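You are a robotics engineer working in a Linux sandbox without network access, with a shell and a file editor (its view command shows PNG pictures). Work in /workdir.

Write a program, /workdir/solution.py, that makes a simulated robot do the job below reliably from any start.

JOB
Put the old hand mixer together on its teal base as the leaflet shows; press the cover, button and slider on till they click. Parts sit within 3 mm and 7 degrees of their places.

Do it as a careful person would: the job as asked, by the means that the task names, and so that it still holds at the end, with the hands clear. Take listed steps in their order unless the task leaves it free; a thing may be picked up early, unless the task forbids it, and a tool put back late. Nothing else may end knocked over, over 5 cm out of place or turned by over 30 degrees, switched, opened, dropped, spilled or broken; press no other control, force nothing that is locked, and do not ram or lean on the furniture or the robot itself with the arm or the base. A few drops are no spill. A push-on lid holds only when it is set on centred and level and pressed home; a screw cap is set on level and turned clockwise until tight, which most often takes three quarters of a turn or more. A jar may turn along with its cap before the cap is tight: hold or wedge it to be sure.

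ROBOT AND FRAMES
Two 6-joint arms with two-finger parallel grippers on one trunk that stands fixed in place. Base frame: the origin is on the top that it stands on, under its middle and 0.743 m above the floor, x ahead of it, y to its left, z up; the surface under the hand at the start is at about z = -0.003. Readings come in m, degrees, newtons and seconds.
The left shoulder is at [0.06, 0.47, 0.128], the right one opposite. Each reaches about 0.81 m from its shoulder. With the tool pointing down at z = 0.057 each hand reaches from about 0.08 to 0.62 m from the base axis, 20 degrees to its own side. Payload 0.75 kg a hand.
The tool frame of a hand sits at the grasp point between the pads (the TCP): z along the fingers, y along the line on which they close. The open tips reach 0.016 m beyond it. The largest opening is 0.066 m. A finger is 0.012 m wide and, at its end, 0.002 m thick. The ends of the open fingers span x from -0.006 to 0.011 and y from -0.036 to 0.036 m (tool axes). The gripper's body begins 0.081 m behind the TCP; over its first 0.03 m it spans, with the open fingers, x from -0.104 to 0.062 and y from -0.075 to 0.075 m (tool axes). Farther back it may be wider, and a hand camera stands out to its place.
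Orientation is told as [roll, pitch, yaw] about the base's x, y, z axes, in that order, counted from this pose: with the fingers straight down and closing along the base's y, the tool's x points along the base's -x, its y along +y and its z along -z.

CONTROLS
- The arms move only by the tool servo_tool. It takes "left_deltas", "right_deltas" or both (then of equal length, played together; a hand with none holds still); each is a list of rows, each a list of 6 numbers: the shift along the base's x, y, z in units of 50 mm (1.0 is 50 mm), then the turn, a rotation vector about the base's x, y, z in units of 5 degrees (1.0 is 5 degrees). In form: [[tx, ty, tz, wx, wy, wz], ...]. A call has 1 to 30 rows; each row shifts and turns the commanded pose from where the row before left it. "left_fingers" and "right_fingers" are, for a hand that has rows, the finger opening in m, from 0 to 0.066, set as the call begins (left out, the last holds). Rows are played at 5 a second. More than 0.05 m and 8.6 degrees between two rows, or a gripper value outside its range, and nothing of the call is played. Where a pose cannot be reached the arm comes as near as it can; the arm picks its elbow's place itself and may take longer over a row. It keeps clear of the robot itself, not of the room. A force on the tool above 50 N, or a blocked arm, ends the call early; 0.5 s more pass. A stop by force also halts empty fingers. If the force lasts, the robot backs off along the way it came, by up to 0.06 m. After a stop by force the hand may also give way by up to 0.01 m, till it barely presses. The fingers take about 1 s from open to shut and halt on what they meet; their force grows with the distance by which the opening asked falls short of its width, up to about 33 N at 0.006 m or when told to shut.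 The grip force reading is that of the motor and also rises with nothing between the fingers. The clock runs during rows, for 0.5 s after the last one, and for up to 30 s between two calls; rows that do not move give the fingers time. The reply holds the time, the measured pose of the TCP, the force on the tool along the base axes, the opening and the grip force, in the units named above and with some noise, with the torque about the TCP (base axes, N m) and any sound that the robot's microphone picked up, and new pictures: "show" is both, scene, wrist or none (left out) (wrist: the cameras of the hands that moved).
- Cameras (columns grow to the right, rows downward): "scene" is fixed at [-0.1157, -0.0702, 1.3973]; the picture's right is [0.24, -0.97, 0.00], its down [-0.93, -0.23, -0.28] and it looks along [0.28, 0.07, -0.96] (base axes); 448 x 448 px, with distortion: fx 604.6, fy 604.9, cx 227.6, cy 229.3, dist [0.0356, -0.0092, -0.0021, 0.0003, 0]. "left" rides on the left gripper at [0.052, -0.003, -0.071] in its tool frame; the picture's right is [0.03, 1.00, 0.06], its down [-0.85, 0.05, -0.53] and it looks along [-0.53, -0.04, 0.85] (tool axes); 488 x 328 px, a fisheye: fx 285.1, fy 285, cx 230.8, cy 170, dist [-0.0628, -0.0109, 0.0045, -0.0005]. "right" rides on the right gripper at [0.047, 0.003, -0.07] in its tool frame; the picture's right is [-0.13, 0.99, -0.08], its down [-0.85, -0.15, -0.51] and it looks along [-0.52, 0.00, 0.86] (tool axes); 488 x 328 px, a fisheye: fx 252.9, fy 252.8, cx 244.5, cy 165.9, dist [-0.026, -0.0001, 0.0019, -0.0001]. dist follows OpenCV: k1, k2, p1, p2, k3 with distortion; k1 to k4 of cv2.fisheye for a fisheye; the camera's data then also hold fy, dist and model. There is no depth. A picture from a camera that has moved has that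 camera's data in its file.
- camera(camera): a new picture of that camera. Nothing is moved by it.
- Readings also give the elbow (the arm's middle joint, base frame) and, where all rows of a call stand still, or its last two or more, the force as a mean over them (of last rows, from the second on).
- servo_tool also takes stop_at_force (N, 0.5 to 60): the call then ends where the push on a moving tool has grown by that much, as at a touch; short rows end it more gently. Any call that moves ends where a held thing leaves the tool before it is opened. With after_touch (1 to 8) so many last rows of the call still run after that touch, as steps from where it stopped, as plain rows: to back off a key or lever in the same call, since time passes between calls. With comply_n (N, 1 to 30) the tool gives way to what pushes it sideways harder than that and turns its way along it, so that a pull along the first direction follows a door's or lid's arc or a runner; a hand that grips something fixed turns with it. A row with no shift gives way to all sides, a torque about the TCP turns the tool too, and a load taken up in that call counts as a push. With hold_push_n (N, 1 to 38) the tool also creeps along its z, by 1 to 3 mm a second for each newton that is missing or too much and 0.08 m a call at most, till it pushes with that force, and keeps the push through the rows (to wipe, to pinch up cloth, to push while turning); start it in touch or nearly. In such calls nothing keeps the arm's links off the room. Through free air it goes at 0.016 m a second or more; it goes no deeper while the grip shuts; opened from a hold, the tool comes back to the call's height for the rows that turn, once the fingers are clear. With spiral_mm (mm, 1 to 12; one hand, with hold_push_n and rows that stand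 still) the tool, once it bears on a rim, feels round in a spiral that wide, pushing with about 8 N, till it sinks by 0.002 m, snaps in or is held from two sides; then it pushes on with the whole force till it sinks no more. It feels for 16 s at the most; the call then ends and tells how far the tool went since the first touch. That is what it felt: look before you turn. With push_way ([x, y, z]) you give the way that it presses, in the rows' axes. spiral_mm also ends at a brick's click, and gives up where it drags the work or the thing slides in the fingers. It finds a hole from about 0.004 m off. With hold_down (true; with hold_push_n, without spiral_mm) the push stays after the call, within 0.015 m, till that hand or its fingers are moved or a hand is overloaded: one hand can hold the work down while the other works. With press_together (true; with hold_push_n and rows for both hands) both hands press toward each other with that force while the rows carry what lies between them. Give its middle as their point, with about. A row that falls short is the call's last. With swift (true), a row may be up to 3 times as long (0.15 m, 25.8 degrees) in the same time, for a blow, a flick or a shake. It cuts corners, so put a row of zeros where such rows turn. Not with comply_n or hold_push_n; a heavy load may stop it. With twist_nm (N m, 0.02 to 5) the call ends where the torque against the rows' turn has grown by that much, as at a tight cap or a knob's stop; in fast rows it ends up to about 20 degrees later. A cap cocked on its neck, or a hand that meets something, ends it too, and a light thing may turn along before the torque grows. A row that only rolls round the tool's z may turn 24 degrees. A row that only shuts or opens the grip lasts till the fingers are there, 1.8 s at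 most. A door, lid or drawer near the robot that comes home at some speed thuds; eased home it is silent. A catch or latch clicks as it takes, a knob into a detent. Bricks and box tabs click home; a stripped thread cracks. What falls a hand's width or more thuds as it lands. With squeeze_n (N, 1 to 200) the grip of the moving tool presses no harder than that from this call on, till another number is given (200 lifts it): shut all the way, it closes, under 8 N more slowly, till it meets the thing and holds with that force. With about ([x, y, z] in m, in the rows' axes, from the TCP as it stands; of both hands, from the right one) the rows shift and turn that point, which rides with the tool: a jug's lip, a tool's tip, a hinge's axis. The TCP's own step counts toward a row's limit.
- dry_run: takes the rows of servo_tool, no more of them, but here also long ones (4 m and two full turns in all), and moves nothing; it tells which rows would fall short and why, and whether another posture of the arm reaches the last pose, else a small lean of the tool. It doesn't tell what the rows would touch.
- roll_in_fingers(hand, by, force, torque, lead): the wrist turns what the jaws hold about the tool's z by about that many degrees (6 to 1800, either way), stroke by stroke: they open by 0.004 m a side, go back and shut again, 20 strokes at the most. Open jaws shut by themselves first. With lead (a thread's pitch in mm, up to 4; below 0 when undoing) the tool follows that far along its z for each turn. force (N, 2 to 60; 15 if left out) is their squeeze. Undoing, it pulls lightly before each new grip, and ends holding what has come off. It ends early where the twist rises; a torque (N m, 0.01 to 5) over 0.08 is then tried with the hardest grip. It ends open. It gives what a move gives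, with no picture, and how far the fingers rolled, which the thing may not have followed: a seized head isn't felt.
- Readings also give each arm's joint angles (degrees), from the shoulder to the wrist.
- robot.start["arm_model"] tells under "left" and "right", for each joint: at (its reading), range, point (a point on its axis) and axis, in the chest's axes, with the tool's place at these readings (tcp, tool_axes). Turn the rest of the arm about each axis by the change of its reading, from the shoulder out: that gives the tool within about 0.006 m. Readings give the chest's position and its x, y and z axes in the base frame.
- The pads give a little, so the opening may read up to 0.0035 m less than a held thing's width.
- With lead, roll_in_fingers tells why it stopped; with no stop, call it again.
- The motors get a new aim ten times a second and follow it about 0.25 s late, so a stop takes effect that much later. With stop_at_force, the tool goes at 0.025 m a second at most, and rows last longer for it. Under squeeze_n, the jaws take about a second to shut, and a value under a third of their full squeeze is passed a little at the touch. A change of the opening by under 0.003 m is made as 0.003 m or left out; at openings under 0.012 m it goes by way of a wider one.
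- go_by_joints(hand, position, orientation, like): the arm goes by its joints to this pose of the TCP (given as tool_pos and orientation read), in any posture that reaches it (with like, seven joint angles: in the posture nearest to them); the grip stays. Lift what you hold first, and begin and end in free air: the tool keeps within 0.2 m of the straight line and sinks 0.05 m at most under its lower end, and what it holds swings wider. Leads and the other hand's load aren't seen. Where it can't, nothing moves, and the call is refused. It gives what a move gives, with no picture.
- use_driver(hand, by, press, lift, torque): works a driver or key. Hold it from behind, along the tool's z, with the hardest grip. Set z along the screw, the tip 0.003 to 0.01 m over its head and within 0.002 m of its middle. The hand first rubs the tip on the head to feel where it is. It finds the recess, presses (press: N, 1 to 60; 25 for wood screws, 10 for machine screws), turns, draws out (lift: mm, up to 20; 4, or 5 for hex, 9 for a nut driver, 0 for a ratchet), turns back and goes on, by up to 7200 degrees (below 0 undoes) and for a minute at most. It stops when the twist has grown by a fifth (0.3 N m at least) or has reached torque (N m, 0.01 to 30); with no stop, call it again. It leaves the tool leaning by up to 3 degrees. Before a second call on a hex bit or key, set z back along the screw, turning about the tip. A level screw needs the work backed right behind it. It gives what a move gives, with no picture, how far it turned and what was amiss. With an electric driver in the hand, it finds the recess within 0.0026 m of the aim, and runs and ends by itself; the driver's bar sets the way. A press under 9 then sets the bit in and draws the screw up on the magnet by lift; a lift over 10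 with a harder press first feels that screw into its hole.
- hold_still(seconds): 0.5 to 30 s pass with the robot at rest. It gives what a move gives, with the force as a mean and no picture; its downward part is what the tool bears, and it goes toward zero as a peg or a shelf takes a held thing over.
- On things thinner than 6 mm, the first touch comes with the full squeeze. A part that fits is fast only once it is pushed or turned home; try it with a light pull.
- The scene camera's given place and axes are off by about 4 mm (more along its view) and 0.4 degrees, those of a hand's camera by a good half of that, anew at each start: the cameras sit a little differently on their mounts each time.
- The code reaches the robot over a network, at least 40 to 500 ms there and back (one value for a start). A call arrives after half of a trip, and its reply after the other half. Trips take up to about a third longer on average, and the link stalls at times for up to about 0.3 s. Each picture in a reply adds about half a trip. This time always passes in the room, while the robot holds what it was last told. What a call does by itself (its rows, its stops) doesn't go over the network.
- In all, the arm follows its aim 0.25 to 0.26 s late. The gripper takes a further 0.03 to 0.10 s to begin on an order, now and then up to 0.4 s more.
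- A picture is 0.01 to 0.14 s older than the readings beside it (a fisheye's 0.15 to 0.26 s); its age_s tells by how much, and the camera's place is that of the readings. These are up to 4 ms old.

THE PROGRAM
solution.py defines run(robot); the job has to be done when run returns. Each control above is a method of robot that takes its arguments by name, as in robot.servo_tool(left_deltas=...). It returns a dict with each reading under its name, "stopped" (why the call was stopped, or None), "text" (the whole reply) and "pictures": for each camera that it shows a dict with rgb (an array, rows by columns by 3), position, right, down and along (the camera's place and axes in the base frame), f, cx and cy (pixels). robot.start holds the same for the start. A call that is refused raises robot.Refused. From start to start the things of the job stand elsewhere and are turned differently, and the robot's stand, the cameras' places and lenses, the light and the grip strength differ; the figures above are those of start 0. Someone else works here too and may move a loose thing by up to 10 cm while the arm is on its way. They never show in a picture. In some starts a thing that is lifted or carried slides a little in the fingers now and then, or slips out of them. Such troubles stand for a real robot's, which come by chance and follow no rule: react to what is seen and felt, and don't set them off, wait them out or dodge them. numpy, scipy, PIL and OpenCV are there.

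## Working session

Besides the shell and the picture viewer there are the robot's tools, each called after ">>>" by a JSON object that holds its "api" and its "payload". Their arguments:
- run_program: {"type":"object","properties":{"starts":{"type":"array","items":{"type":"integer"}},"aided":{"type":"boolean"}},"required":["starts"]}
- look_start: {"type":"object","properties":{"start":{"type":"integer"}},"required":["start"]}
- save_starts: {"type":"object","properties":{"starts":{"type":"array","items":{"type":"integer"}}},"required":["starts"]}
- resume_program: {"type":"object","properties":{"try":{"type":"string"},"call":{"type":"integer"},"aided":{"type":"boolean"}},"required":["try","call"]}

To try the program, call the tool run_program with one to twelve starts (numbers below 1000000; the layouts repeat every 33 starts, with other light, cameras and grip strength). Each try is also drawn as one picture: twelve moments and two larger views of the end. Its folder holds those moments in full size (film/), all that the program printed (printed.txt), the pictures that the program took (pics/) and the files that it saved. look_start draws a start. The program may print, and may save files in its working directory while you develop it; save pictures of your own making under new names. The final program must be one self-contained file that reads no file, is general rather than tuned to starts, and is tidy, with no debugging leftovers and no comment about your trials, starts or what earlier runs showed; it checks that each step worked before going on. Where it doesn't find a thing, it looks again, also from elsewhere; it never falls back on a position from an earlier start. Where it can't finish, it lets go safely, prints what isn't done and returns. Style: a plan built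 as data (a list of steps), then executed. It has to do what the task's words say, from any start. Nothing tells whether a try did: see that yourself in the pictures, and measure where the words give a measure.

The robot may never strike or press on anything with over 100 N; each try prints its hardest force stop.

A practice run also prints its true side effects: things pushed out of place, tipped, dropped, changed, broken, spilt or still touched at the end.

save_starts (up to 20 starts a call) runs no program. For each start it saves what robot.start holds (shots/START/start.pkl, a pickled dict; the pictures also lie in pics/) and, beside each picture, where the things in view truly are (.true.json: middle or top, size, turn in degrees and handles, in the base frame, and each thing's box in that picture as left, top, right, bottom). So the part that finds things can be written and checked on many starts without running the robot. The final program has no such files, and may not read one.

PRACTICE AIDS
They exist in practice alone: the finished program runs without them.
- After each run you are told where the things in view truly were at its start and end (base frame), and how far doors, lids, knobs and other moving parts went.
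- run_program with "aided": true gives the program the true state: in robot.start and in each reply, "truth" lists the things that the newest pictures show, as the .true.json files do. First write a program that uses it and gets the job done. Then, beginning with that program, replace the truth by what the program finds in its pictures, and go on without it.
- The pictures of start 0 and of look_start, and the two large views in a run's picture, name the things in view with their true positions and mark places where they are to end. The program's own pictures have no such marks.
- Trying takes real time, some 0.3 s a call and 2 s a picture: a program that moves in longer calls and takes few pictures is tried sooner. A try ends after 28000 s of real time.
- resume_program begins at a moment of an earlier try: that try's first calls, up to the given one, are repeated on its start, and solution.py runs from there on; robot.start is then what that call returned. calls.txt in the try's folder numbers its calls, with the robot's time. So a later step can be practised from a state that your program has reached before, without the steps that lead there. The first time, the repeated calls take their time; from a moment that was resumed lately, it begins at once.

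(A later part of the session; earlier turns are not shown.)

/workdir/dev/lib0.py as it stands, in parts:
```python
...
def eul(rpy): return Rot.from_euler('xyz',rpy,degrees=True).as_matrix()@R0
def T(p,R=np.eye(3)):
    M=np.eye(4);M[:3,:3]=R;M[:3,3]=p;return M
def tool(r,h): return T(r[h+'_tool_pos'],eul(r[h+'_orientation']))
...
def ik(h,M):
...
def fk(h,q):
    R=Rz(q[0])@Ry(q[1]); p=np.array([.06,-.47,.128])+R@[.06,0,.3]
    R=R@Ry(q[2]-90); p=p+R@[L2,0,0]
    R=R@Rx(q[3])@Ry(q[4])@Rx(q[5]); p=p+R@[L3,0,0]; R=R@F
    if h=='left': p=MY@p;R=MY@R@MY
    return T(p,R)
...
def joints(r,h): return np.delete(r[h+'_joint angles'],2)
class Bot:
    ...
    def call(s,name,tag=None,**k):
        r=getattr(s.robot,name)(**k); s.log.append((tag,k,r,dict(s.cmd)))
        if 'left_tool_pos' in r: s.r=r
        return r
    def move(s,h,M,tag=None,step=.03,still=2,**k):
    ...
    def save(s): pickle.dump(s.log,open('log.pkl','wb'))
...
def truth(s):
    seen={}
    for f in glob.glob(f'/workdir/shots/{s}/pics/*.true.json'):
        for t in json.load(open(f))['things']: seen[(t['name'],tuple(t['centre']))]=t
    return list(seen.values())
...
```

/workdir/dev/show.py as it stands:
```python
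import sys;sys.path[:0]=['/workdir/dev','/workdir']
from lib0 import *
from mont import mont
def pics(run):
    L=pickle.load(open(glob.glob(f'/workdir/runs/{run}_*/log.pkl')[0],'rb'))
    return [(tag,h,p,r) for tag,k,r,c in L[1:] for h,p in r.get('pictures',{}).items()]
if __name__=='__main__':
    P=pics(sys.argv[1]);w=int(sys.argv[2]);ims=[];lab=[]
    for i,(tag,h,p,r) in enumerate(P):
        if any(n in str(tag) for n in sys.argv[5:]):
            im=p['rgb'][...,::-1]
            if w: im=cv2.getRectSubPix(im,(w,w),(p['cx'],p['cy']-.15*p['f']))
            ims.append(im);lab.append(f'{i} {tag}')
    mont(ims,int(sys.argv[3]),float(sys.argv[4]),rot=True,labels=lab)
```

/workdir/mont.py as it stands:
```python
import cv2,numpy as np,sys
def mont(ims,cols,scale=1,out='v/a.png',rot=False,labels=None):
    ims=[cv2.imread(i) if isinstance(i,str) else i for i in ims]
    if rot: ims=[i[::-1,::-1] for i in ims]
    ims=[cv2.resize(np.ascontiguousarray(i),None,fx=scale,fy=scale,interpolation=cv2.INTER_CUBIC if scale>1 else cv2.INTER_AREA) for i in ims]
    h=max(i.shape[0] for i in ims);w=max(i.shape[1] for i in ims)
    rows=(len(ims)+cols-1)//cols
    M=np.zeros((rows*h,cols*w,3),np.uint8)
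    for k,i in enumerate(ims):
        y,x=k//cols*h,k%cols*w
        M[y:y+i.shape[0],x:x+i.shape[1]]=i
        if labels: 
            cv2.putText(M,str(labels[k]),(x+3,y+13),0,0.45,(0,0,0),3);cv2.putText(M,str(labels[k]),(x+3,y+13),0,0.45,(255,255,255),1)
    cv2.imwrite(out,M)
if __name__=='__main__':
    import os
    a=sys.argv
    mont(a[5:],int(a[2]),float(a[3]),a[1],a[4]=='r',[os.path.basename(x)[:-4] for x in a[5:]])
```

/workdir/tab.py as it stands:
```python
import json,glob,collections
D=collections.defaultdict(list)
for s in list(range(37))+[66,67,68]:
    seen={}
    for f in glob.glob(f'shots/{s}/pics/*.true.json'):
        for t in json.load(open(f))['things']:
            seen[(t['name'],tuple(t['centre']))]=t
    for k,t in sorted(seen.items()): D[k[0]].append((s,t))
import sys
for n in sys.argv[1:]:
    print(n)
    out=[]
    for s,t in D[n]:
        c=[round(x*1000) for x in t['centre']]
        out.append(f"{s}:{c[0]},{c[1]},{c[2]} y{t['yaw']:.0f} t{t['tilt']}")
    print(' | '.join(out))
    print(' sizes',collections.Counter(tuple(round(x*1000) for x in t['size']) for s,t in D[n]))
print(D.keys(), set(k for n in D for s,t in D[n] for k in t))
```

View /workdir/v/b.png

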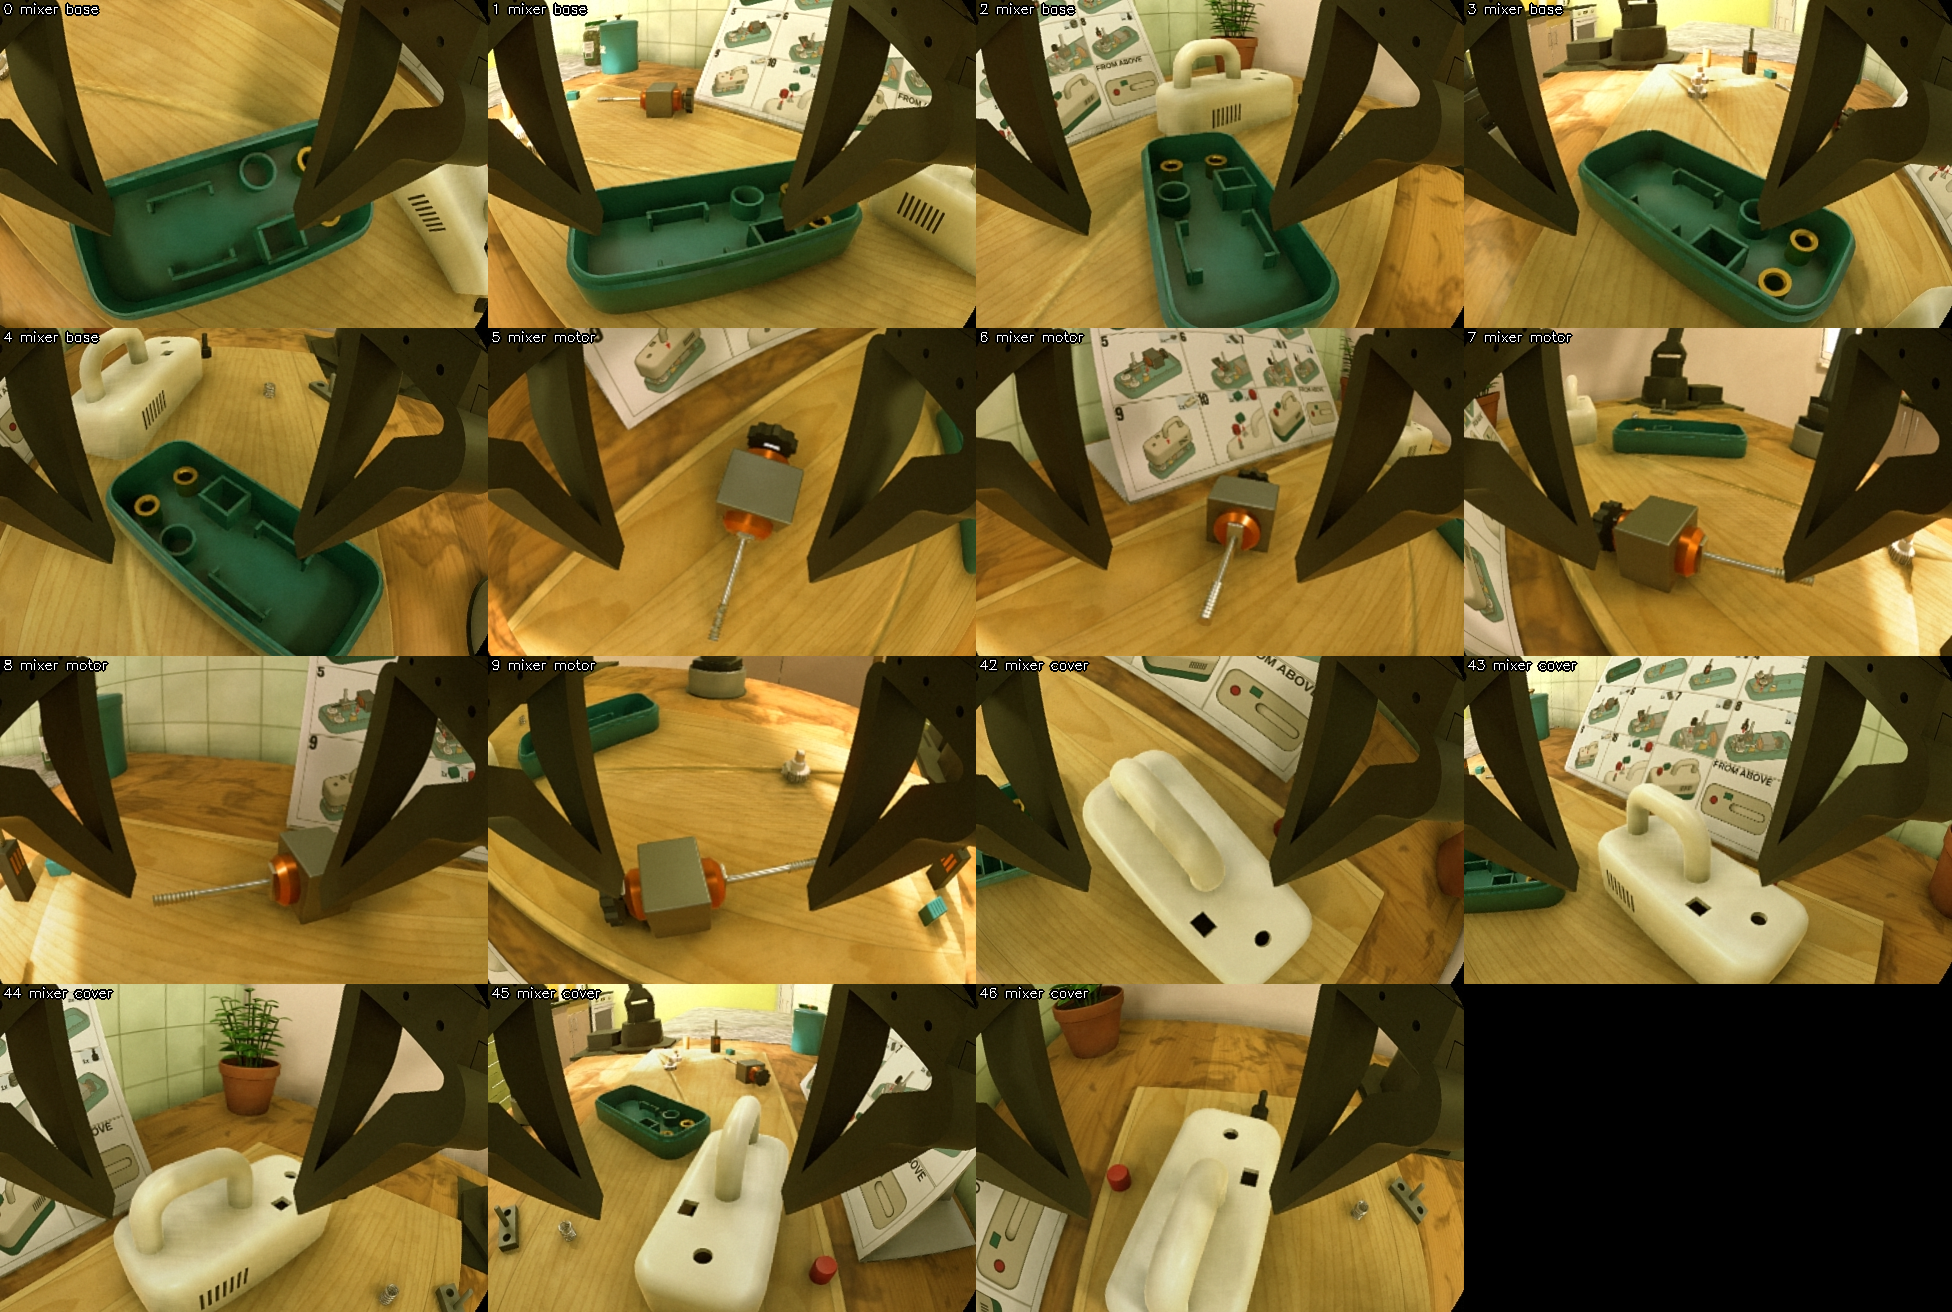

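View /workdir/v/a.png

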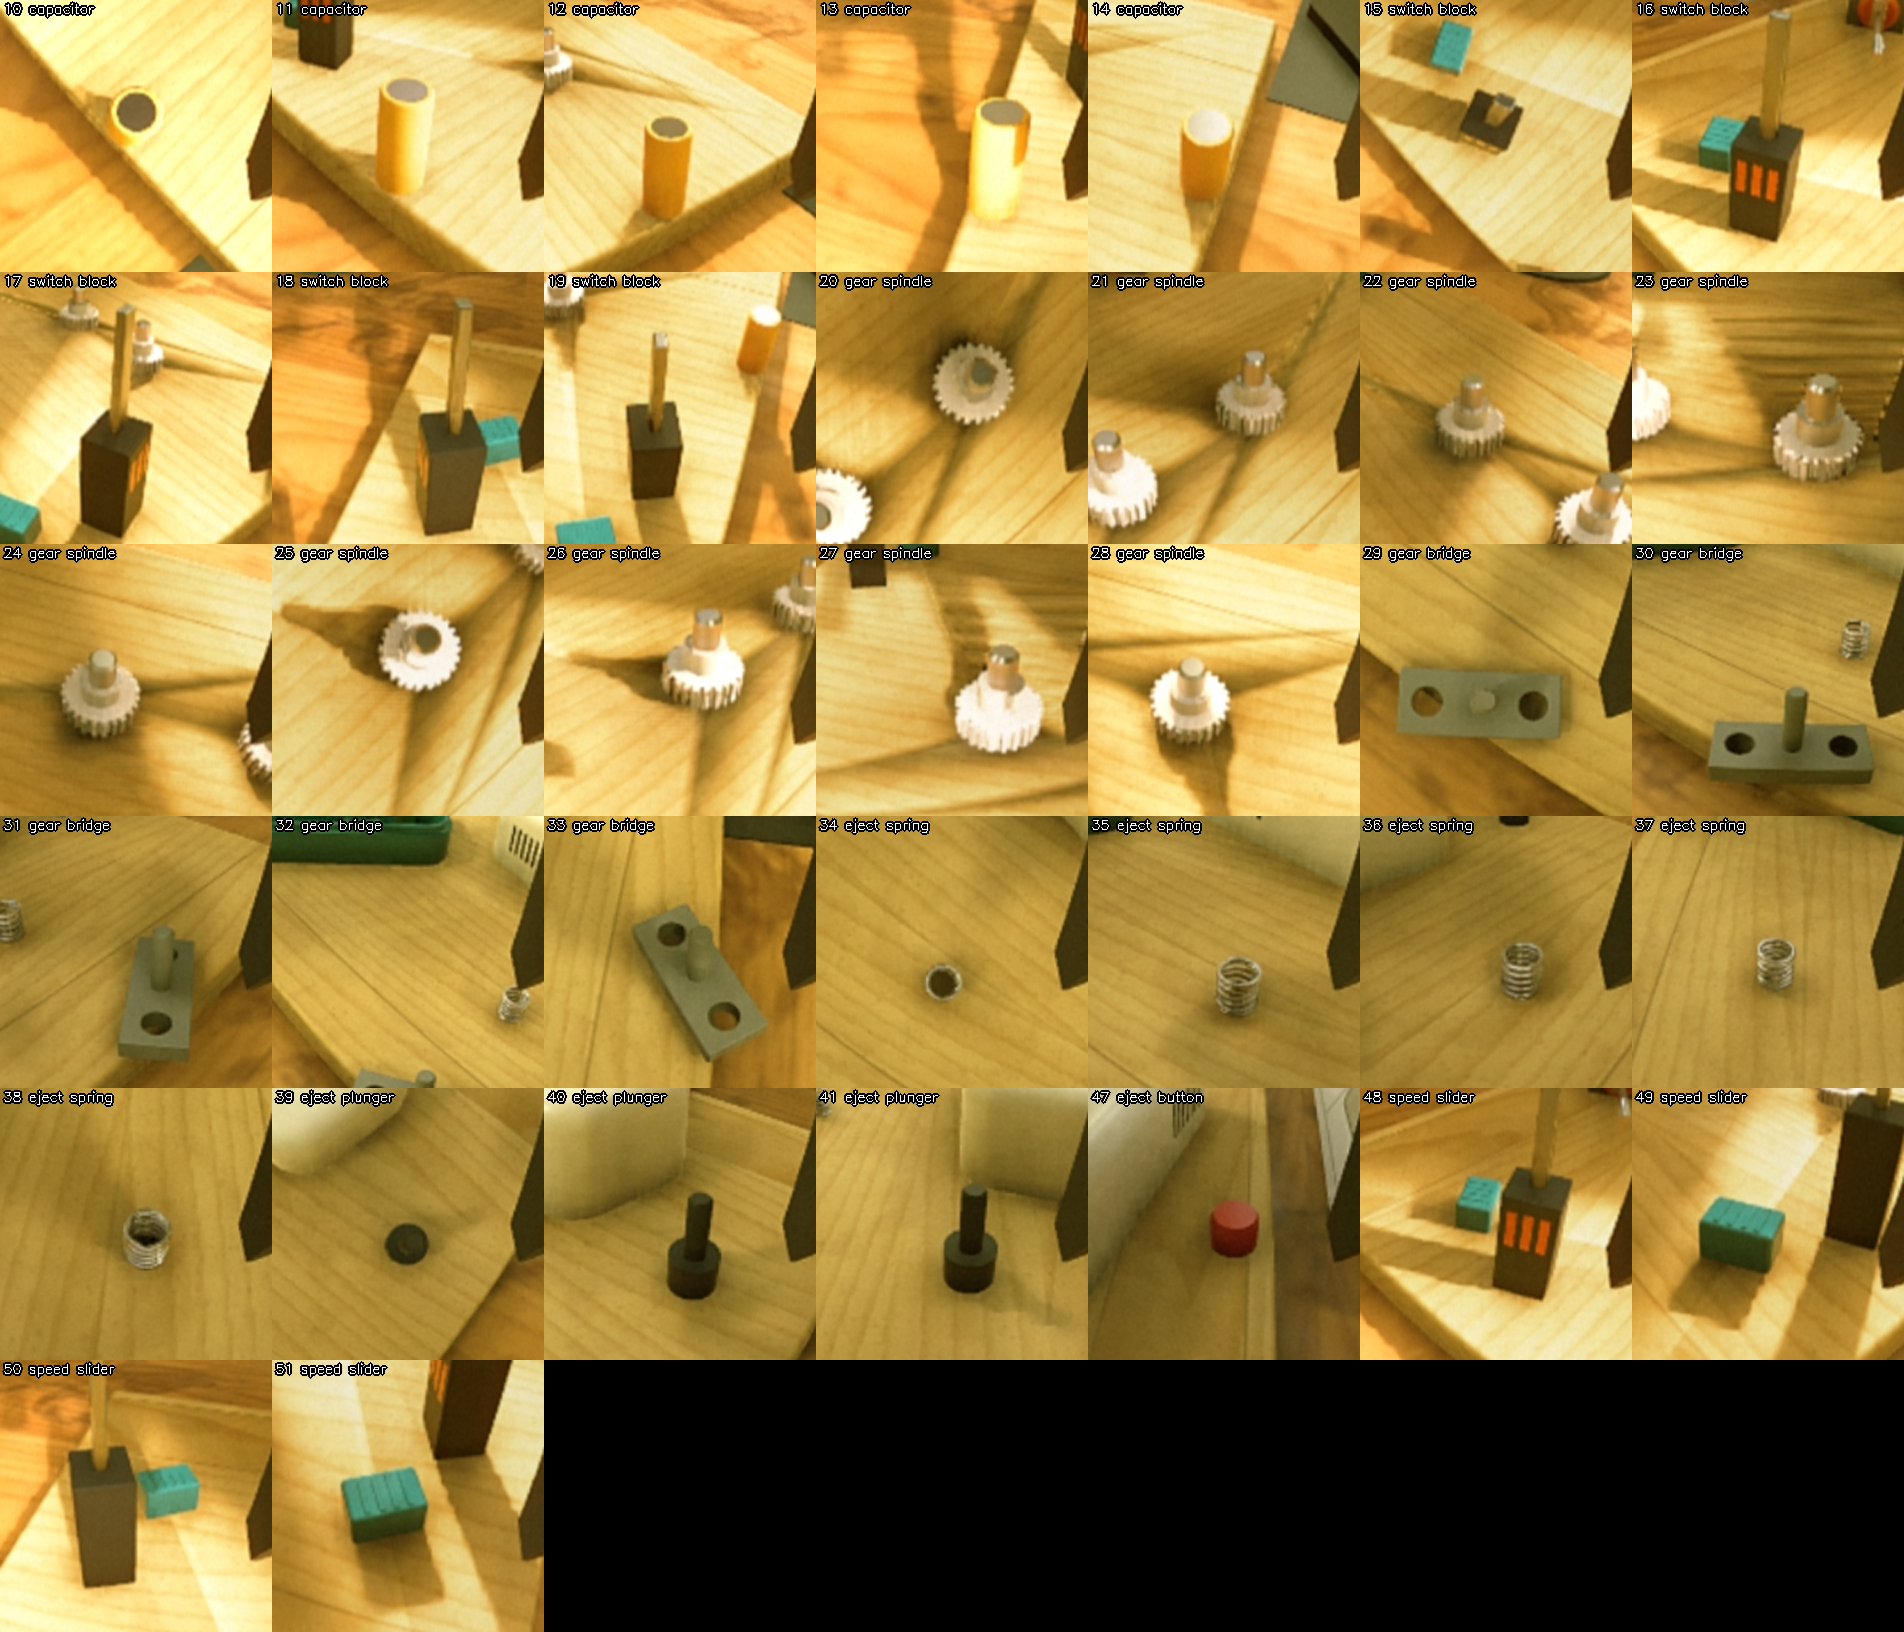

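>>> {"api": "run_program", "payload": {"starts": [12], "aided": true}}

```text
start 12: the program ran to its end; ended at 206 s after 147 calls; force stops 0; side effects: none; picture: runs/007_start12/film.png
truly, at the start (base frame, m): mixer base middle [0.343, 0.047, 0.03], turned -133.0 degrees; mixer motor middle [0.359, 0.262, 0.033], turned -148.0 degrees; capacitor middle [0.18, -0.276, 0.032], turned -167.0 degrees; switch block middle [0.337, 0.344, 0.058], turned 35.0 degrees; gear spindle middle [0.146, 0.245, 0.017], turned -171.0 degrees; gear spindle middle [0.315, 0.415, 0.017], turned 157.0 degrees; gear bridge middle [0.181, -0.024, 0.03], turned 55.0 degrees; eject spring middle [0.448, -0.255, 0.021], turned -49.0 degrees; eject plunger middle [0.322, -0.127, 0.033], turned 64.0 degrees; mixer cover middle [0.287, -0.362, 0.044], turned -99.0 degrees; eject button middle [0.226, -0.369, 0.022], turned -166.0 degrees; speed slider middle [0.179, 0.097, 0.021], turned 86.0 degrees; pine work board middle [0.314, -0.004, 0.005], turned -91.0 degrees; mixer leaflet middle [0.58, 0.006, 0.129], turned -91.0 degrees
truly, at the end (base frame, m): mixer base middle [0.304, 0.049, 0.03], turned -79.0 degrees; mixer motor middle [0.359, 0.262, 0.033], turned -148.0 degrees; capacitor middle [0.18, -0.276, 0.032], turned -167.0 degrees; switch block middle [0.337, 0.344, 0.058], turned 35.0 degrees; gear spindle middle [0.146, 0.245, 0.017], turned -171.0 degrees; gear spindle middle [0.315, 0.415, 0.017], turned 157.0 degrees; gear bridge middle [0.181, -0.024, 0.03], turned 55.0 degrees; eject spring middle [0.448, -0.255, 0.021], turned -49.0 degrees; eject plunger middle [0.322, -0.127, 0.033], turned 64.0 degrees; mixer cover middle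 [0.287, -0.362, 0.044], turned -99.0 degrees; eject button middle [0.226, -0.369, 0.022], turned -166.0 degrees; speed slider middle [0.179, 0.097, 0.021], turned 86.0 degrees; pine work board middle [0.314, -0.004, 0.005], turned -91.0 degrees; mixer leaflet middle [0.58, 0.006, 0.129], turned -91.0 degrees; pot of basil middle [0.572, -0.486, 0.121], turned 109.0 degrees
0.0053 22.2
```

```bash
cd /workdir; python3 dev/show.py 007 0 4 1 finger base; python3 - <<'E'
import sys;sys.path.insert(0,'dev')
from lib0 import *
np.set_printoptions(precision=1,suppress=True,linewidth=200,floatmode='fixed')
L=pickle.load(open('runs/007_start12/log.pkl','rb'))
for tag,k,r,c in L:
    if tag and 'step' in tag:
        M=tool(r,'left');C=c['left']
        f=lambda v,n=1:' '.join(f'{x:.{n}f}' for x in v)
        print(tag[5:],f((C[:3,3]-[.27,.02,.12])*1e3,0),'|',f((M[:3,3]-[.27,.02,.12])*1e3),'|',f(ik('left',C)-ik('left',M),2),'|',f(r['left_force'],0))
E
```

```text
0 1 0 0 | 2.7 1.5 3.8 | 0.12 0.79 -0.59 0.34 0.50 -0.53 | 0 -1 2
0 2 0 0 | 2.7 1.5 3.8 | 0.01 0.89 -0.75 0.34 0.57 -0.63 | 1 -1 1
0 3 0 0 | 2.6 1.2 2.0 | -0.11 0.71 -0.80 0.33 0.57 -0.56 | -2 1 -0
0 4 0 0 | 2.6 1.2 2.0 | -0.22 0.80 -0.96 0.33 0.64 -0.66 | -1 2 1
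0 5 0 0 | 2.5 1.9 0.4 | -0.28 0.73 -1.14 0.27 0.54 -0.61 | -4 5 -1
0 6 0 0 | 2.4 2.1 0.0 | -0.40 0.79 -1.33 0.32 0.57 -0.54 | -3 5 -2
0 7 0 0 | 2.4 2.1 0.0 | -0.50 0.89 -1.49 0.32 0.64 -0.64 | -2 5 -1
0 8 0 0 | 3.5 1.8 -0.7 | -0.50 0.80 -1.48 0.32 0.72 -0.65 | -2 6 -2
0 7 0 0 | 3.5 1.8 -0.7 | -0.40 0.71 -1.32 0.32 0.65 -0.54 | -3 6 -1
0 6 0 0 | 3.5 1.7 -0.7 | -0.30 0.59 -1.12 0.32 0.57 -0.45 | -0 1 0
0 5 0 0 | 3.5 1.7 -0.7 | -0.20 0.49 -0.96 0.32 0.50 -0.34 | -1 2 0
0 4 0 0 | 3.7 1.4 -0.7 | -0.07 0.39 -0.78 0.27 0.52 -0.21 | -1 -2 1
0 3 0 0 | 3.7 1.3 -0.7 | 0.03 0.27 -0.59 0.27 0.45 -0.11 | -0 0 2
0 2 0 0 | 3.7 1.7 -1.3 | 0.15 0.24 -0.65 0.27 0.54 0.01 | 1 -3 1
0 1 0 0 | 3.4 1.6 -1.3 | 0.22 0.15 -0.51 0.27 0.48 0.08 | 2 -3 1
0 0 0 0 | 1.3 1.8 -3.0 | 0.12 0.07 -0.70 0.27 0.53 -0.02 | 3 -4 1
0 -1 0 0 | 0.8 1.9 -3.4 | 0.16 -0.04 -0.59 0.31 0.44 0.01 | 2 -4 1
0 -2 0 0 | -0.9 1.6 -4.0 | 0.07 -0.05 -0.68 0.31 0.55 -0.08 | 2 -4 1
0 -3 0 0 | -1.4 1.7 -4.3 | 0.15 -0.19 -0.51 0.26 0.38 0.01 | 3 -5 -0
0 -4 0 0 | -2.1 1.6 -5.1 | 0.16 -0.33 -0.43 0.30 0.35 0.01 | 2 -5 2
0 -3 0 0 | -2.1 1.6 -5.1 | 0.05 -0.24 -0.58 0.30 0.41 -0.09 | 2 -3 0
0 -2 0 0 | -2.1 1.5 -5.1 | -0.06 -0.17 -0.70 0.30 0.46 -0.20 | 1 -3 -0
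0 -1 0 0 | -2.1 1.5 -5.1 | -0.16 -0.08 -0.86 0.30 0.52 -0.31 | 0 -0 -0
0 0 0 0 | -2.1 1.5 -5.1 | -0.27 0.02 -1.01 0.30 0.58 -0.41 | -0 0 -0
1 0 1 0 | -2.1 1.5 -5.2 | -0.32 -0.19 -0.69 0.30 0.47 -0.46 | 1 -3 -0
1 0 2 0 | -2.1 1.5 -5.2 | -0.37 -0.39 -0.36 0.30 0.33 -0.51 | 2 -4 -0
1 0 3 0 | -2.8 2.9 -7.7 | -0.43 -0.57 -0.54 0.34 0.38 -0.59 | 2 -6 0
1 0 4 0 | -3.4 3.8 -9.3 | -0.48 -0.69 -0.65 0.29 0.48 -0.63 | 3 -6 -0
1 0 5 0 | -3.0 4.8 -8.5 | -0.44 -0.70 -0.48 0.29 0.32 -0.59 | 3 -7 0
1 0 6 0 | -2.9 6.1 -8.7 | -0.42 -0.66 -0.59 0.29 0.39 -0.56 | 3 -7 -0
1 0 7 0 | -3.4 7.0 -8.8 | -0.46 -0.57 -0.76 0.25 0.56 -0.60 | 4 -7 0
1 0 8 0 | -3.0 8.2 -8.4 | -0.41 -0.56 -0.71 0.25 0.50 -0.55 | 2 -6 0
1 0 7 0 | -2.9 8.3 -8.4 | -0.34 -0.35 -1.05 0.25 0.63 -0.48 | 1 -2 -2
1 0 6 0 | -3.0 8.6 -8.4 | -0.31 -0.16 -1.37 0.29 0.67 -0.45 | 0 0 -2
1 0 5 0 | -3.0 8.5 -7.9 | -0.26 0.04 -1.59 0.29 0.70 -0.41 | -1 2 -2
1 0 4 0 | -2.6 7.4 -6.5 | -0.23 0.20 -1.60 0.30 0.76 -0.37 | -2 2 -1
1 0 3 0 | -2.0 6.3 -3.9 | -0.17 0.39 -1.41 0.30 0.60 -0.32 | -2 4 -1
1 0 2 0 | -1.8 5.9 -3.4 | -0.10 0.58 -1.62 0.26 0.72 -0.24 | -2 4 -2
1 0 1 0 | -1.4 5.2 -1.8 | -0.07 0.76 -1.61 0.31 0.66 -0.21 | -2 4 -1
1 0 0 0 | -0.5 3.3 -0.7 | -0.02 0.71 -1.31 0.32 0.64 -0.16 | -3 6 -2
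1 0 -1 0 | -0.2 2.7 -0.8 | 0.03 0.76 -1.42 0.32 0.70 -0.11 | -3 5 -1
1 0 -2 0 | 0.1 1.9 -1.3 | 0.07 0.76 -1.52 0.32 0.80 -0.07 | -3 6 -2
1 0 -3 0 | 0.6 1.0 -0.5 | 0.13 0.76 -1.37 0.32 0.64 -0.01 | -2 6 -3
1 0 -4 0 | 0.8 0.1 -0.9 | 0.16 0.75 -1.44 0.32 0.72 0.01 | -3 6 -1
1 0 -3 0 | 0.8 0.1 -0.9 | 0.11 0.55 -1.10 0.32 0.58 -0.04 | -0 1 -0
1 0 -2 0 | 0.8 0.1 -0.9 | 0.06 0.35 -0.76 0.32 0.44 -0.08 | -0 2 1
1 0 -1 0 | 0.8 0.1 -0.9 | 0.01 0.15 -0.42 0.32 0.31 -0.13 | 0 -1 2
1 0 0 0 | 0.9 0.6 -1.8 | -0.00 0.01 -0.36 0.32 0.39 -0.15 | 2 -3 1
2 0 0 1 | 0.8 0.7 -2.0 | -0.03 -0.07 -0.47 0.36 0.48 -0.18 | 1 -3 1
2 0 0 2 | 0.7 1.0 -2.0 | 0.02 -0.06 -0.67 0.27 0.63 -0.12 | 2 -2 -1
2 0 0 3 | 0.7 1.0 -2.0 | 0.02 -0.09 -0.82 0.27 0.81 -0.12 | 1 -1 0
2 0 0 4 | 0.2 1.9 -1.8 | -0.01 -0.13 -0.91 0.30 0.62 -0.15 | 0 -2 -1
2 0 0 5 | 0.2 1.9 -1.8 | -0.01 -0.15 -1.06 0.30 0.80 -0.15 | 1 -1 1
2 0 0 6 | -0.1 2.4 -1.8 | -0.01 -0.22 -1.13 0.30 0.72 -0.15 | 1 -1 -1
2 0 0 7 | -0.3 3.2 -1.7 | 0.01 -0.24 -1.28 0.29 0.66 -0.13 | -0 0 -2
2 0 0 8 | -0.5 3.6 -1.5 | 0.03 -0.26 -1.40 0.24 0.67 -0.10 | -0 2 -2
2 0 0 7 | -0.5 3.6 -1.5 | 0.03 -0.24 -1.25 0.24 0.49 -0.10 | 0 -1 -2
2 0 0 6 | -0.3 3.1 -1.5 | 0.00 -0.23 -1.07 0.29 0.44 -0.13 | 2 -1 -1
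2 0 0 5 | -0.2 2.8 -1.5 | 0.02 -0.20 -0.92 0.25 0.35 -0.12 | 1 -1 -1
2 0 0 4 | 0.2 1.9 -1.8 | -0.02 -0.20 -0.79 0.35 0.49 -0.17 | 2 -4 0
2 0 0 3 | 0.4 1.4 -1.9 | 0.01 -0.15 -0.70 0.26 0.52 -0.13 | 3 -5 0
2 0 0 2 | 0.3 1.4 -1.9 | -0.00 -0.11 -0.57 0.26 0.36 -0.14 | 3 -4 1
2 0 0 1 | 0.1 1.7 -4.3 | -0.01 -0.08 -0.89 0.26 0.65 -0.15 | 3 -5 2
2 0 0 0 | 0.1 1.7 -4.4 | -0.01 -0.05 -0.76 0.26 0.49 -0.15 | 1 -3 1
2 0 0 -1 | 0.2 1.4 -4.8 | -0.03 -0.01 -0.73 0.31 0.54 -0.18 | 2 -4 0
2 0 0 -2 | 0.4 1.4 -5.5 | -0.01 -0.02 -0.65 0.31 0.48 -0.16 | 3 -4 1
2 0 0 -3 | 0.2 1.6 -6.5 | -0.02 0.04 -0.74 0.31 0.52 -0.17 | 2 -4 1
2 0 0 -4 | 0.0 2.1 -8.0 | -0.04 0.07 -0.89 0.35 0.54 -0.20 | 2 -5 1
2 0 0 -3 | 0.0 2.1 -8.0 | -0.04 0.04 -1.03 0.35 0.71 -0.20 | 1 -3 1
2 0 0 -2 | -0.1 2.3 -8.0 | -0.00 0.02 -1.19 0.26 0.85 -0.14 | 2 -2 0
2 0 0 -1 | -0.6 3.3 -7.9 | -0.02 -0.00 -1.33 0.30 0.70 -0.17 | 0 -0 -2
2 0 0 0 | -0.8 3.7 -7.9 | -0.04 -0.00 -1.52 0.34 0.80 -0.19 | 1 -1 -1
x 0 0 0 | -1.1 4.2 -4.3 | 0.09 0.47 -1.61 -0.01 0.70 -0.01 | -2 3 -2
x 0 0 0 | 0.4 5.0 -0.4 | 0.21 0.85 -1.51 0.18 0.52 0.08 | -2 5 -2
x 0 0 0 | 0.9 5.3 -0.5 | 0.22 1.01 -1.80 0.32 0.83 0.07 | -3 6 -2
x 0 0 0 | 1.1 2.1 -0.8 | 0.07 0.43 -0.88 0.36 0.61 -0.18 | 1 -2 2
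x 0 0 0 | 0.3 1.1 -1.4 | -0.04 0.00 -0.28 0.31 0.09 -0.28 | 1 -3 2
x 0 0 0 | -0.9 1.2 -6.6 | -0.13 -0.48 -0.48 0.25 0.19 -0.37 | 2 -3 0
x 0 0 0 | -1.9 0.6 -8.4 | -0.28 -0.81 -0.27 0.28 -0.00 -0.62 | 2 -6 0
x 0 0 0 | -2.5 0.1 -9.0 | -0.38 -0.70 -0.56 0.30 0.41 -0.72 | 2 -6 0
x 0 0 0 | -3.8 2.5 -8.3 | -0.28 -0.18 -1.30 0.02 0.50 -0.48 | -1 2 -2
x 0 0 0 | -1.8 2.6 -3.3 | -0.15 0.23 -1.03 0.21 0.34 -0.38 | -2 4 -1
y 0 0 0 | -2.9 2.3 -2.3 | -0.40 0.51 -1.30 0.53 0.60 -0.67 | -1 5 -1
y 0 0 0 | -4.2 3.2 -1.4 | -0.44 0.71 -1.46 0.39 0.39 -0.67 | -3 6 -1
y 0 0 0 | -4.0 2.4 -0.2 | -0.56 0.85 -1.46 0.66 0.61 -0.83 | -3 6 -0
y 0 0 0 | -1.3 1.1 -1.1 | -0.15 0.38 -0.85 0.18 0.56 -0.36 | 1 -2 1
y 0 0 0 | 0.3 1.1 -1.8 | 0.05 0.17 -0.63 0.09 0.50 -0.06 | 1 -4 2
y 0 0 0 | 1.6 2.1 -3.4 | 0.26 -0.08 -0.53 0.04 0.29 0.05 | 2 -0 1
y 0 0 0 | 2.0 2.2 -5.2 | 0.32 -0.26 -0.57 -0.01 0.39 0.12 | 3 -5 1
y 0 0 0 | 1.4 1.7 -6.6 | 0.24 -0.52 -0.41 -0.02 0.26 0.12 | 4 -5 0
y 0 0 0 | -0.4 3.4 -7.9 | -0.10 -0.28 -1.07 0.56 0.39 -0.20 | -1 1 -2
y 0 0 0 | -3.3 2.4 -7.8 | -0.36 -0.03 -1.46 0.34 0.76 -0.42 | -1 1 -2
z 0 0 0 | -3.6 2.8 -7.3 | -0.37 -0.08 -1.29 0.33 0.41 0.18 | -1 2 -2
z 0 0 0 | -3.4 2.8 -6.4 | -0.35 -0.07 -1.13 0.31 0.24 -0.09 | -0 2 -1
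z 0 0 0 | -3.5 2.9 -6.4 | -0.35 -0.04 -1.17 0.30 0.26 0.11 | -1 1 -1
z 0 0 0 | -3.5 2.9 -6.4 | -0.35 -0.04 -1.17 0.30 0.26 -0.59 | -1 1 -1
z 0 0 0 | -3.5 2.6 -5.6 | -0.39 0.03 -1.14 0.37 0.28 -0.44 | -3 3 -2
z 0 0 0 | -3.5 2.6 -5.6 | -0.39 0.03 -1.14 0.37 0.29 -0.75 | 0 -0 -1
z 0 0 0 | -3.4 2.5 -5.6 | -0.39 0.01 -1.10 0.39 0.28 -0.55 | -1 -0 -0
z 0 0 0 | -3.4 2.4 -5.6 | -0.40 -0.01 -1.07 0.39 0.27 -0.76 | -1 -0 -0
z 0 0 0 | -3.4 2.3 -5.6 | -0.40 -0.03 -1.04 0.40 0.26 0.14 | -0 0 -0
z 0 0 0 | -3.3 2.3 -5.6 | -0.37 0.03 -1.13 0.34 0.38 0.18 | -0 1 -1
hold 0 0 0 | -3.3 2.3 -5.6 | -0.37 0.03 -1.13 0.34 0.38 -0.02 | 1 -0 -1
```

View /workdir/v/a.png

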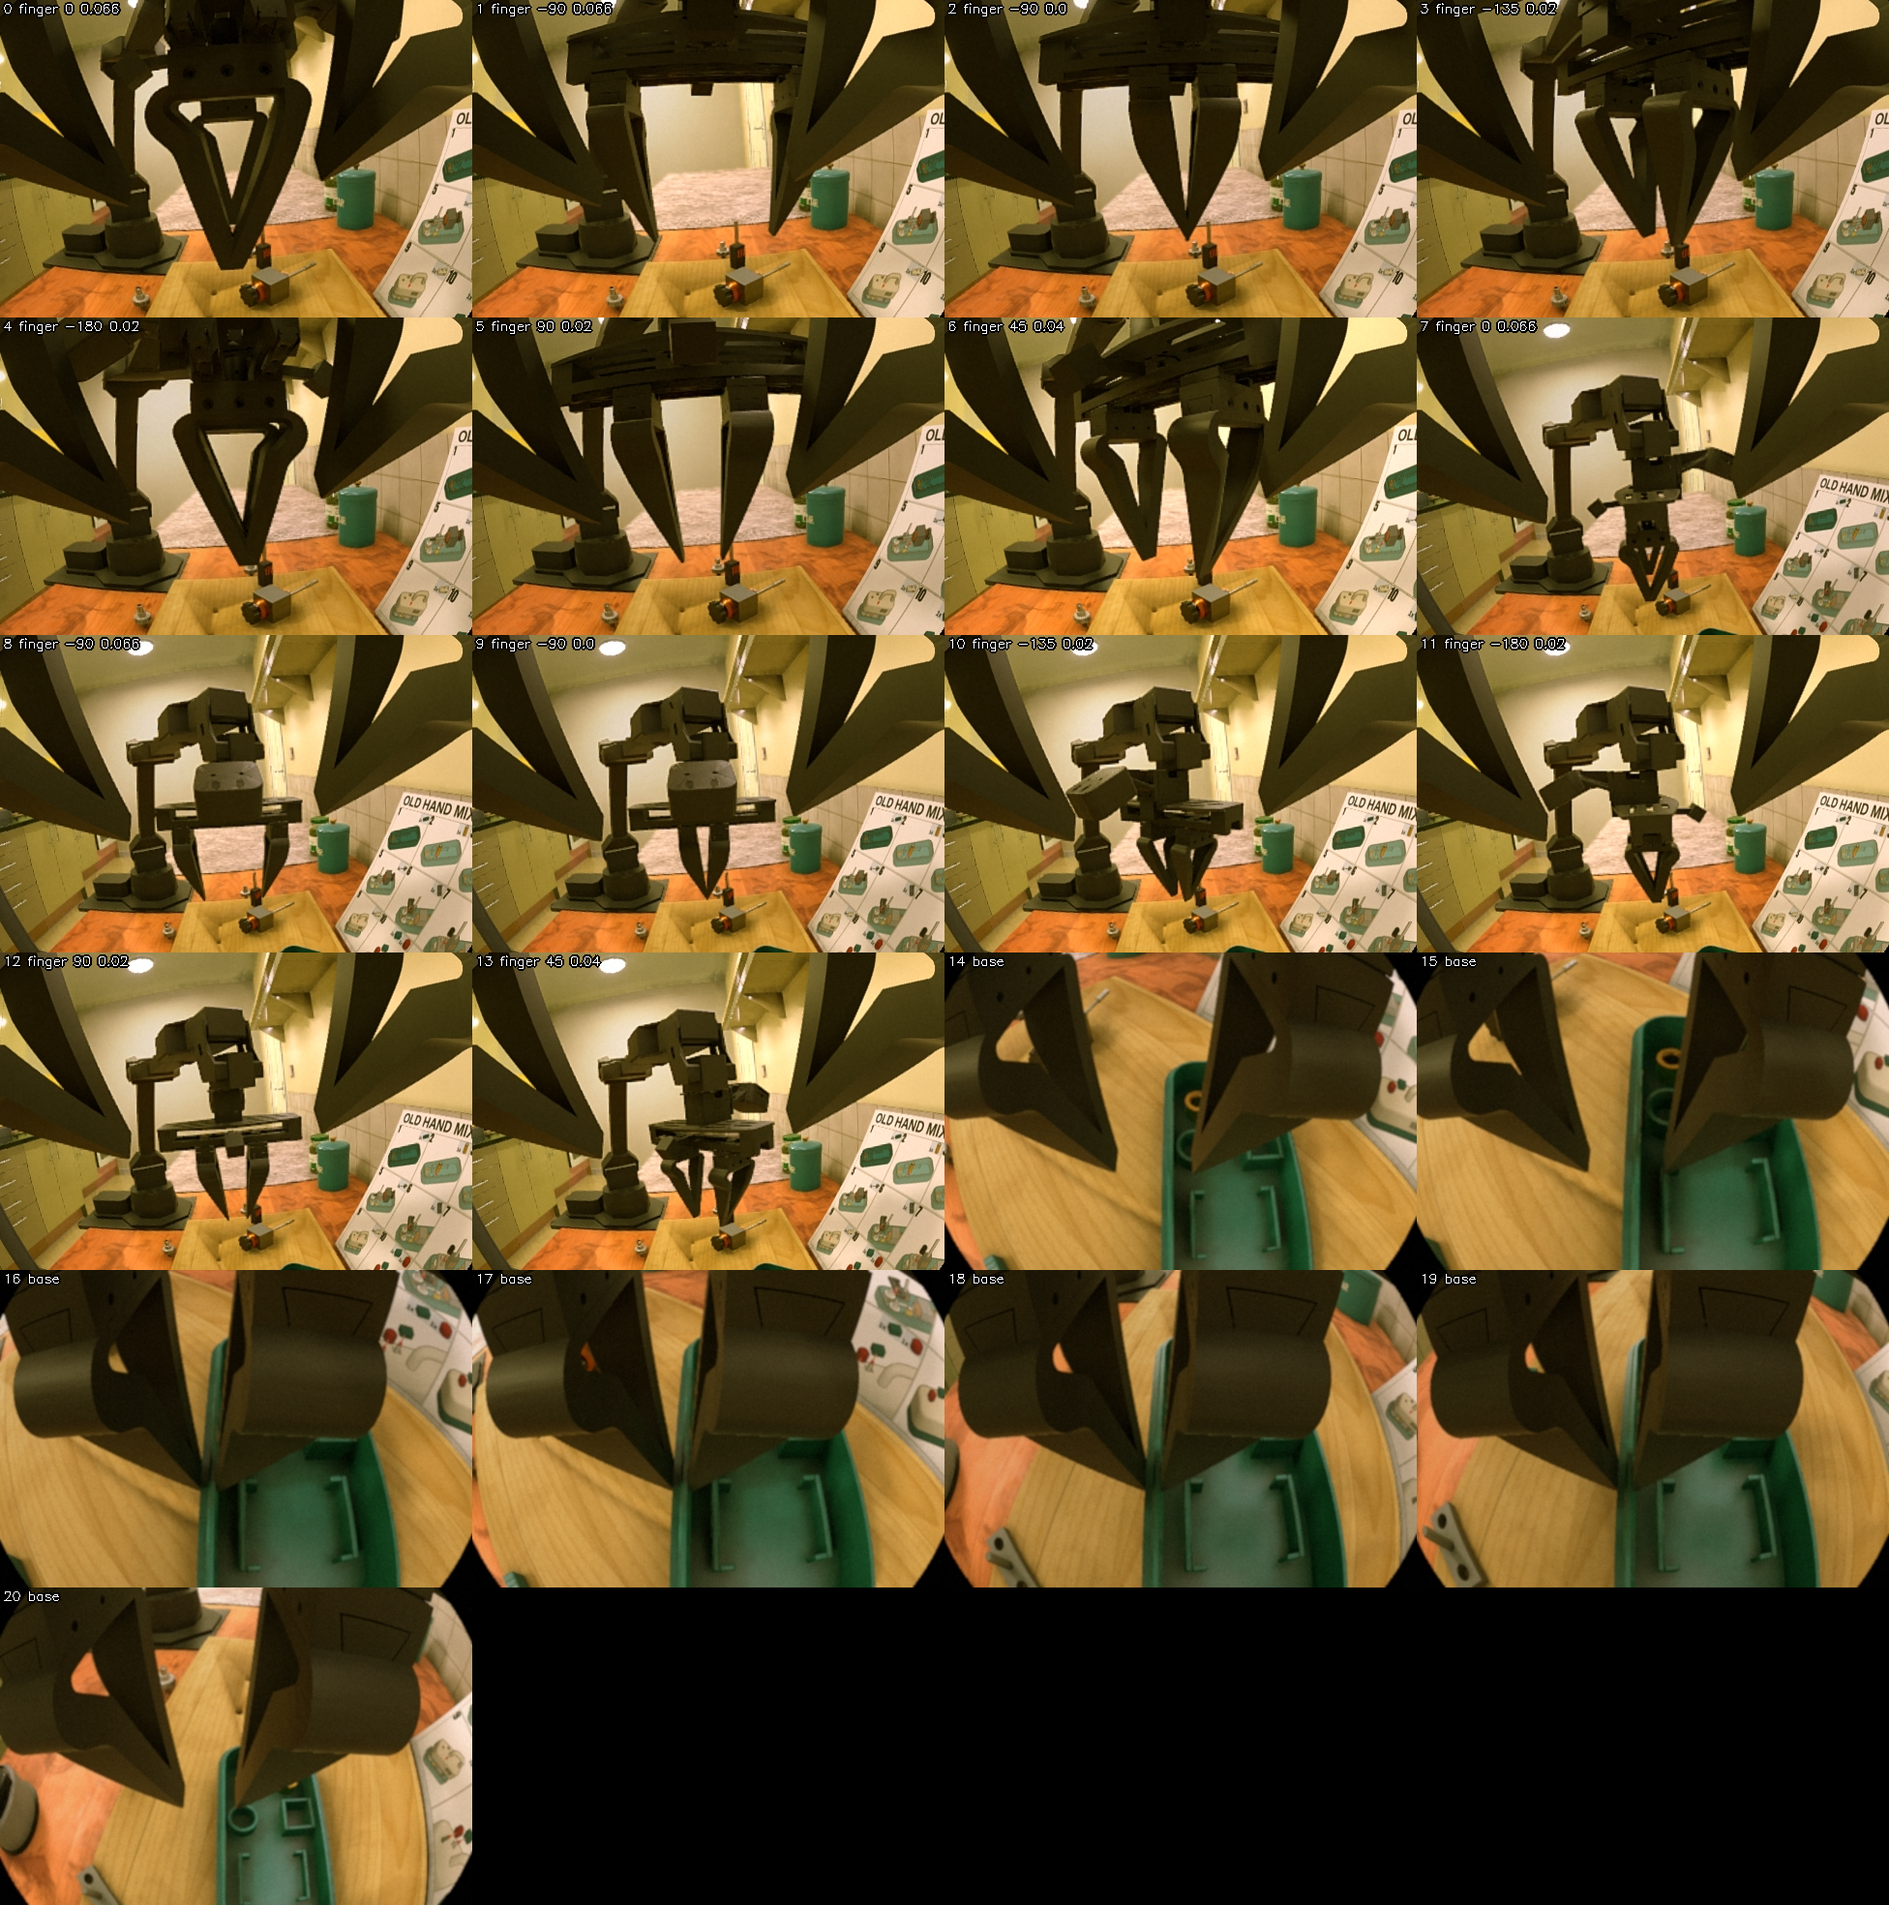

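```bash
cd /workdir
cat >> dev/lib0.py <<'E'
def qest(r,h):
    M=tool(r,h);q0=joints(r,h);q=q0.copy()
    def res(q):
        A=fk(h,q);return np.r_[(A[:3,3]-M[:3,3])/1e-4,Rot.from_matrix(A[:3,:3]@M[:3,:3].T).as_rotvec(degrees=True)/.04,(q-q0)/.04]
    r0=res(q);J=np.array([(res(q+d)-r0)/.01 for d in np.eye(6)*.01]).T
    return q-np.linalg.lstsq(J,r0,rcond=None)[0]
def jrows(b,h,qs,tag=None,**k):
    rows=[];C=b.cmd[h]
    for q in qs:
        M=fk(h,q);rows.append(list((M[:3,3]-C[:3,3])/.05)+list(Rot.from_matrix(M[:3,:3]@C[:3,:3].T).as_rotvec(degrees=True)/5));C=M
    b.cmd[h]=C
    return b.call('servo_tool',tag,**{h+'_deltas':rows},**k)
E
cat > dev/plot.py <<'E'
import cv2,numpy as np
COL=[(200,0,0),(0,150,0),(0,0,220),(0,160,200),(160,0,160),(0,0,0),(120,120,0)]
def plot(series,title='',w=460,h=300,line=True):
    im=np.full((h,w,3),255,np.uint8)
    X=np.concatenate([s[0] for s in series]);Y=np.concatenate([s[1] for s in series])
    x0,x1,y0,y1=X.min(),X.max()+1e-9,Y.min(),Y.max()+1e-9
    f=lambda x,y:np.stack([50+(np.asarray(x)-x0)/(x1-x0)*(w-60),h-25-(np.asarray(y)-y0)/(y1-y0)*(h-45)],-1).round().astype(np.int32)
    for t in np.linspace(0,1,5):
        x,y=x0+t*(x1-x0),y0+t*(y1-y0);a=f(x,y0);c=f(x0,y)
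        cv2.line(im,(int(a[0]),20),(int(a[0]),h-25),(225,)*3);cv2.line(im,(50,int(c[1])),(w-10,int(c[1])),(225,)*3)
        cv2.putText(im,f'{x:.3g}',(int(a[0])-22,h-8),0,.38,(0,0,0));cv2.putText(im,f'{y:.3g}',(2,int(c[1])+3),0,.38,(0,0,0))
    for k,(x,y) in enumerate(series):
        P=f(x,y)
        if line: cv2.polylines(im,[P],False,COL[k%7],1,cv2.LINE_AA)
        for p in P: cv2.circle(im,tuple(map(int,p)),2,COL[k%7],-1)
    cv2.putText(im,title,(55,14),0,.45,(0,0,0));return im
E
cat > solution.py <<'E'
import sys; sys.path.insert(0,'/workdir/dev')
from lib0 import *
def run(robot):
    b=Bot(robot);h='left'
    b.move('right',T([.3,-.3,.22],eul([0,0,0])))
    b.move(h,T([.25,.05,.1],eul([0,0,0])))
    q=ik(h,b.cmd[h])
    for js in ([0,3],[1,5],[2],[4]):
        st=np.zeros(6);st[js]=[.07,.1,.08,.07,.07,.1][js[0]]
        for sg in [6]+[1]*12+[-8]+[-1]*20+[10]:
            q=q+sg*st;jrows(b,h,[q],f'j {js[0]}')
    rng=np.random.default_rng(0);q0=q.copy()
    for i in range(40):
        qn=q0+rng.uniform(-1,1,6)*[1.2,1.6,1.6,1.5,1.5,1.5];n=[1,5][i//20]
        jrows(b,h,np.linspace(q,qn,n+1)[1:],f'r {n}');q=qn
        if i%5==0: jrows(b,h,[q]*3,'hold')
    b.save()
E
```

```text
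(no output)
```

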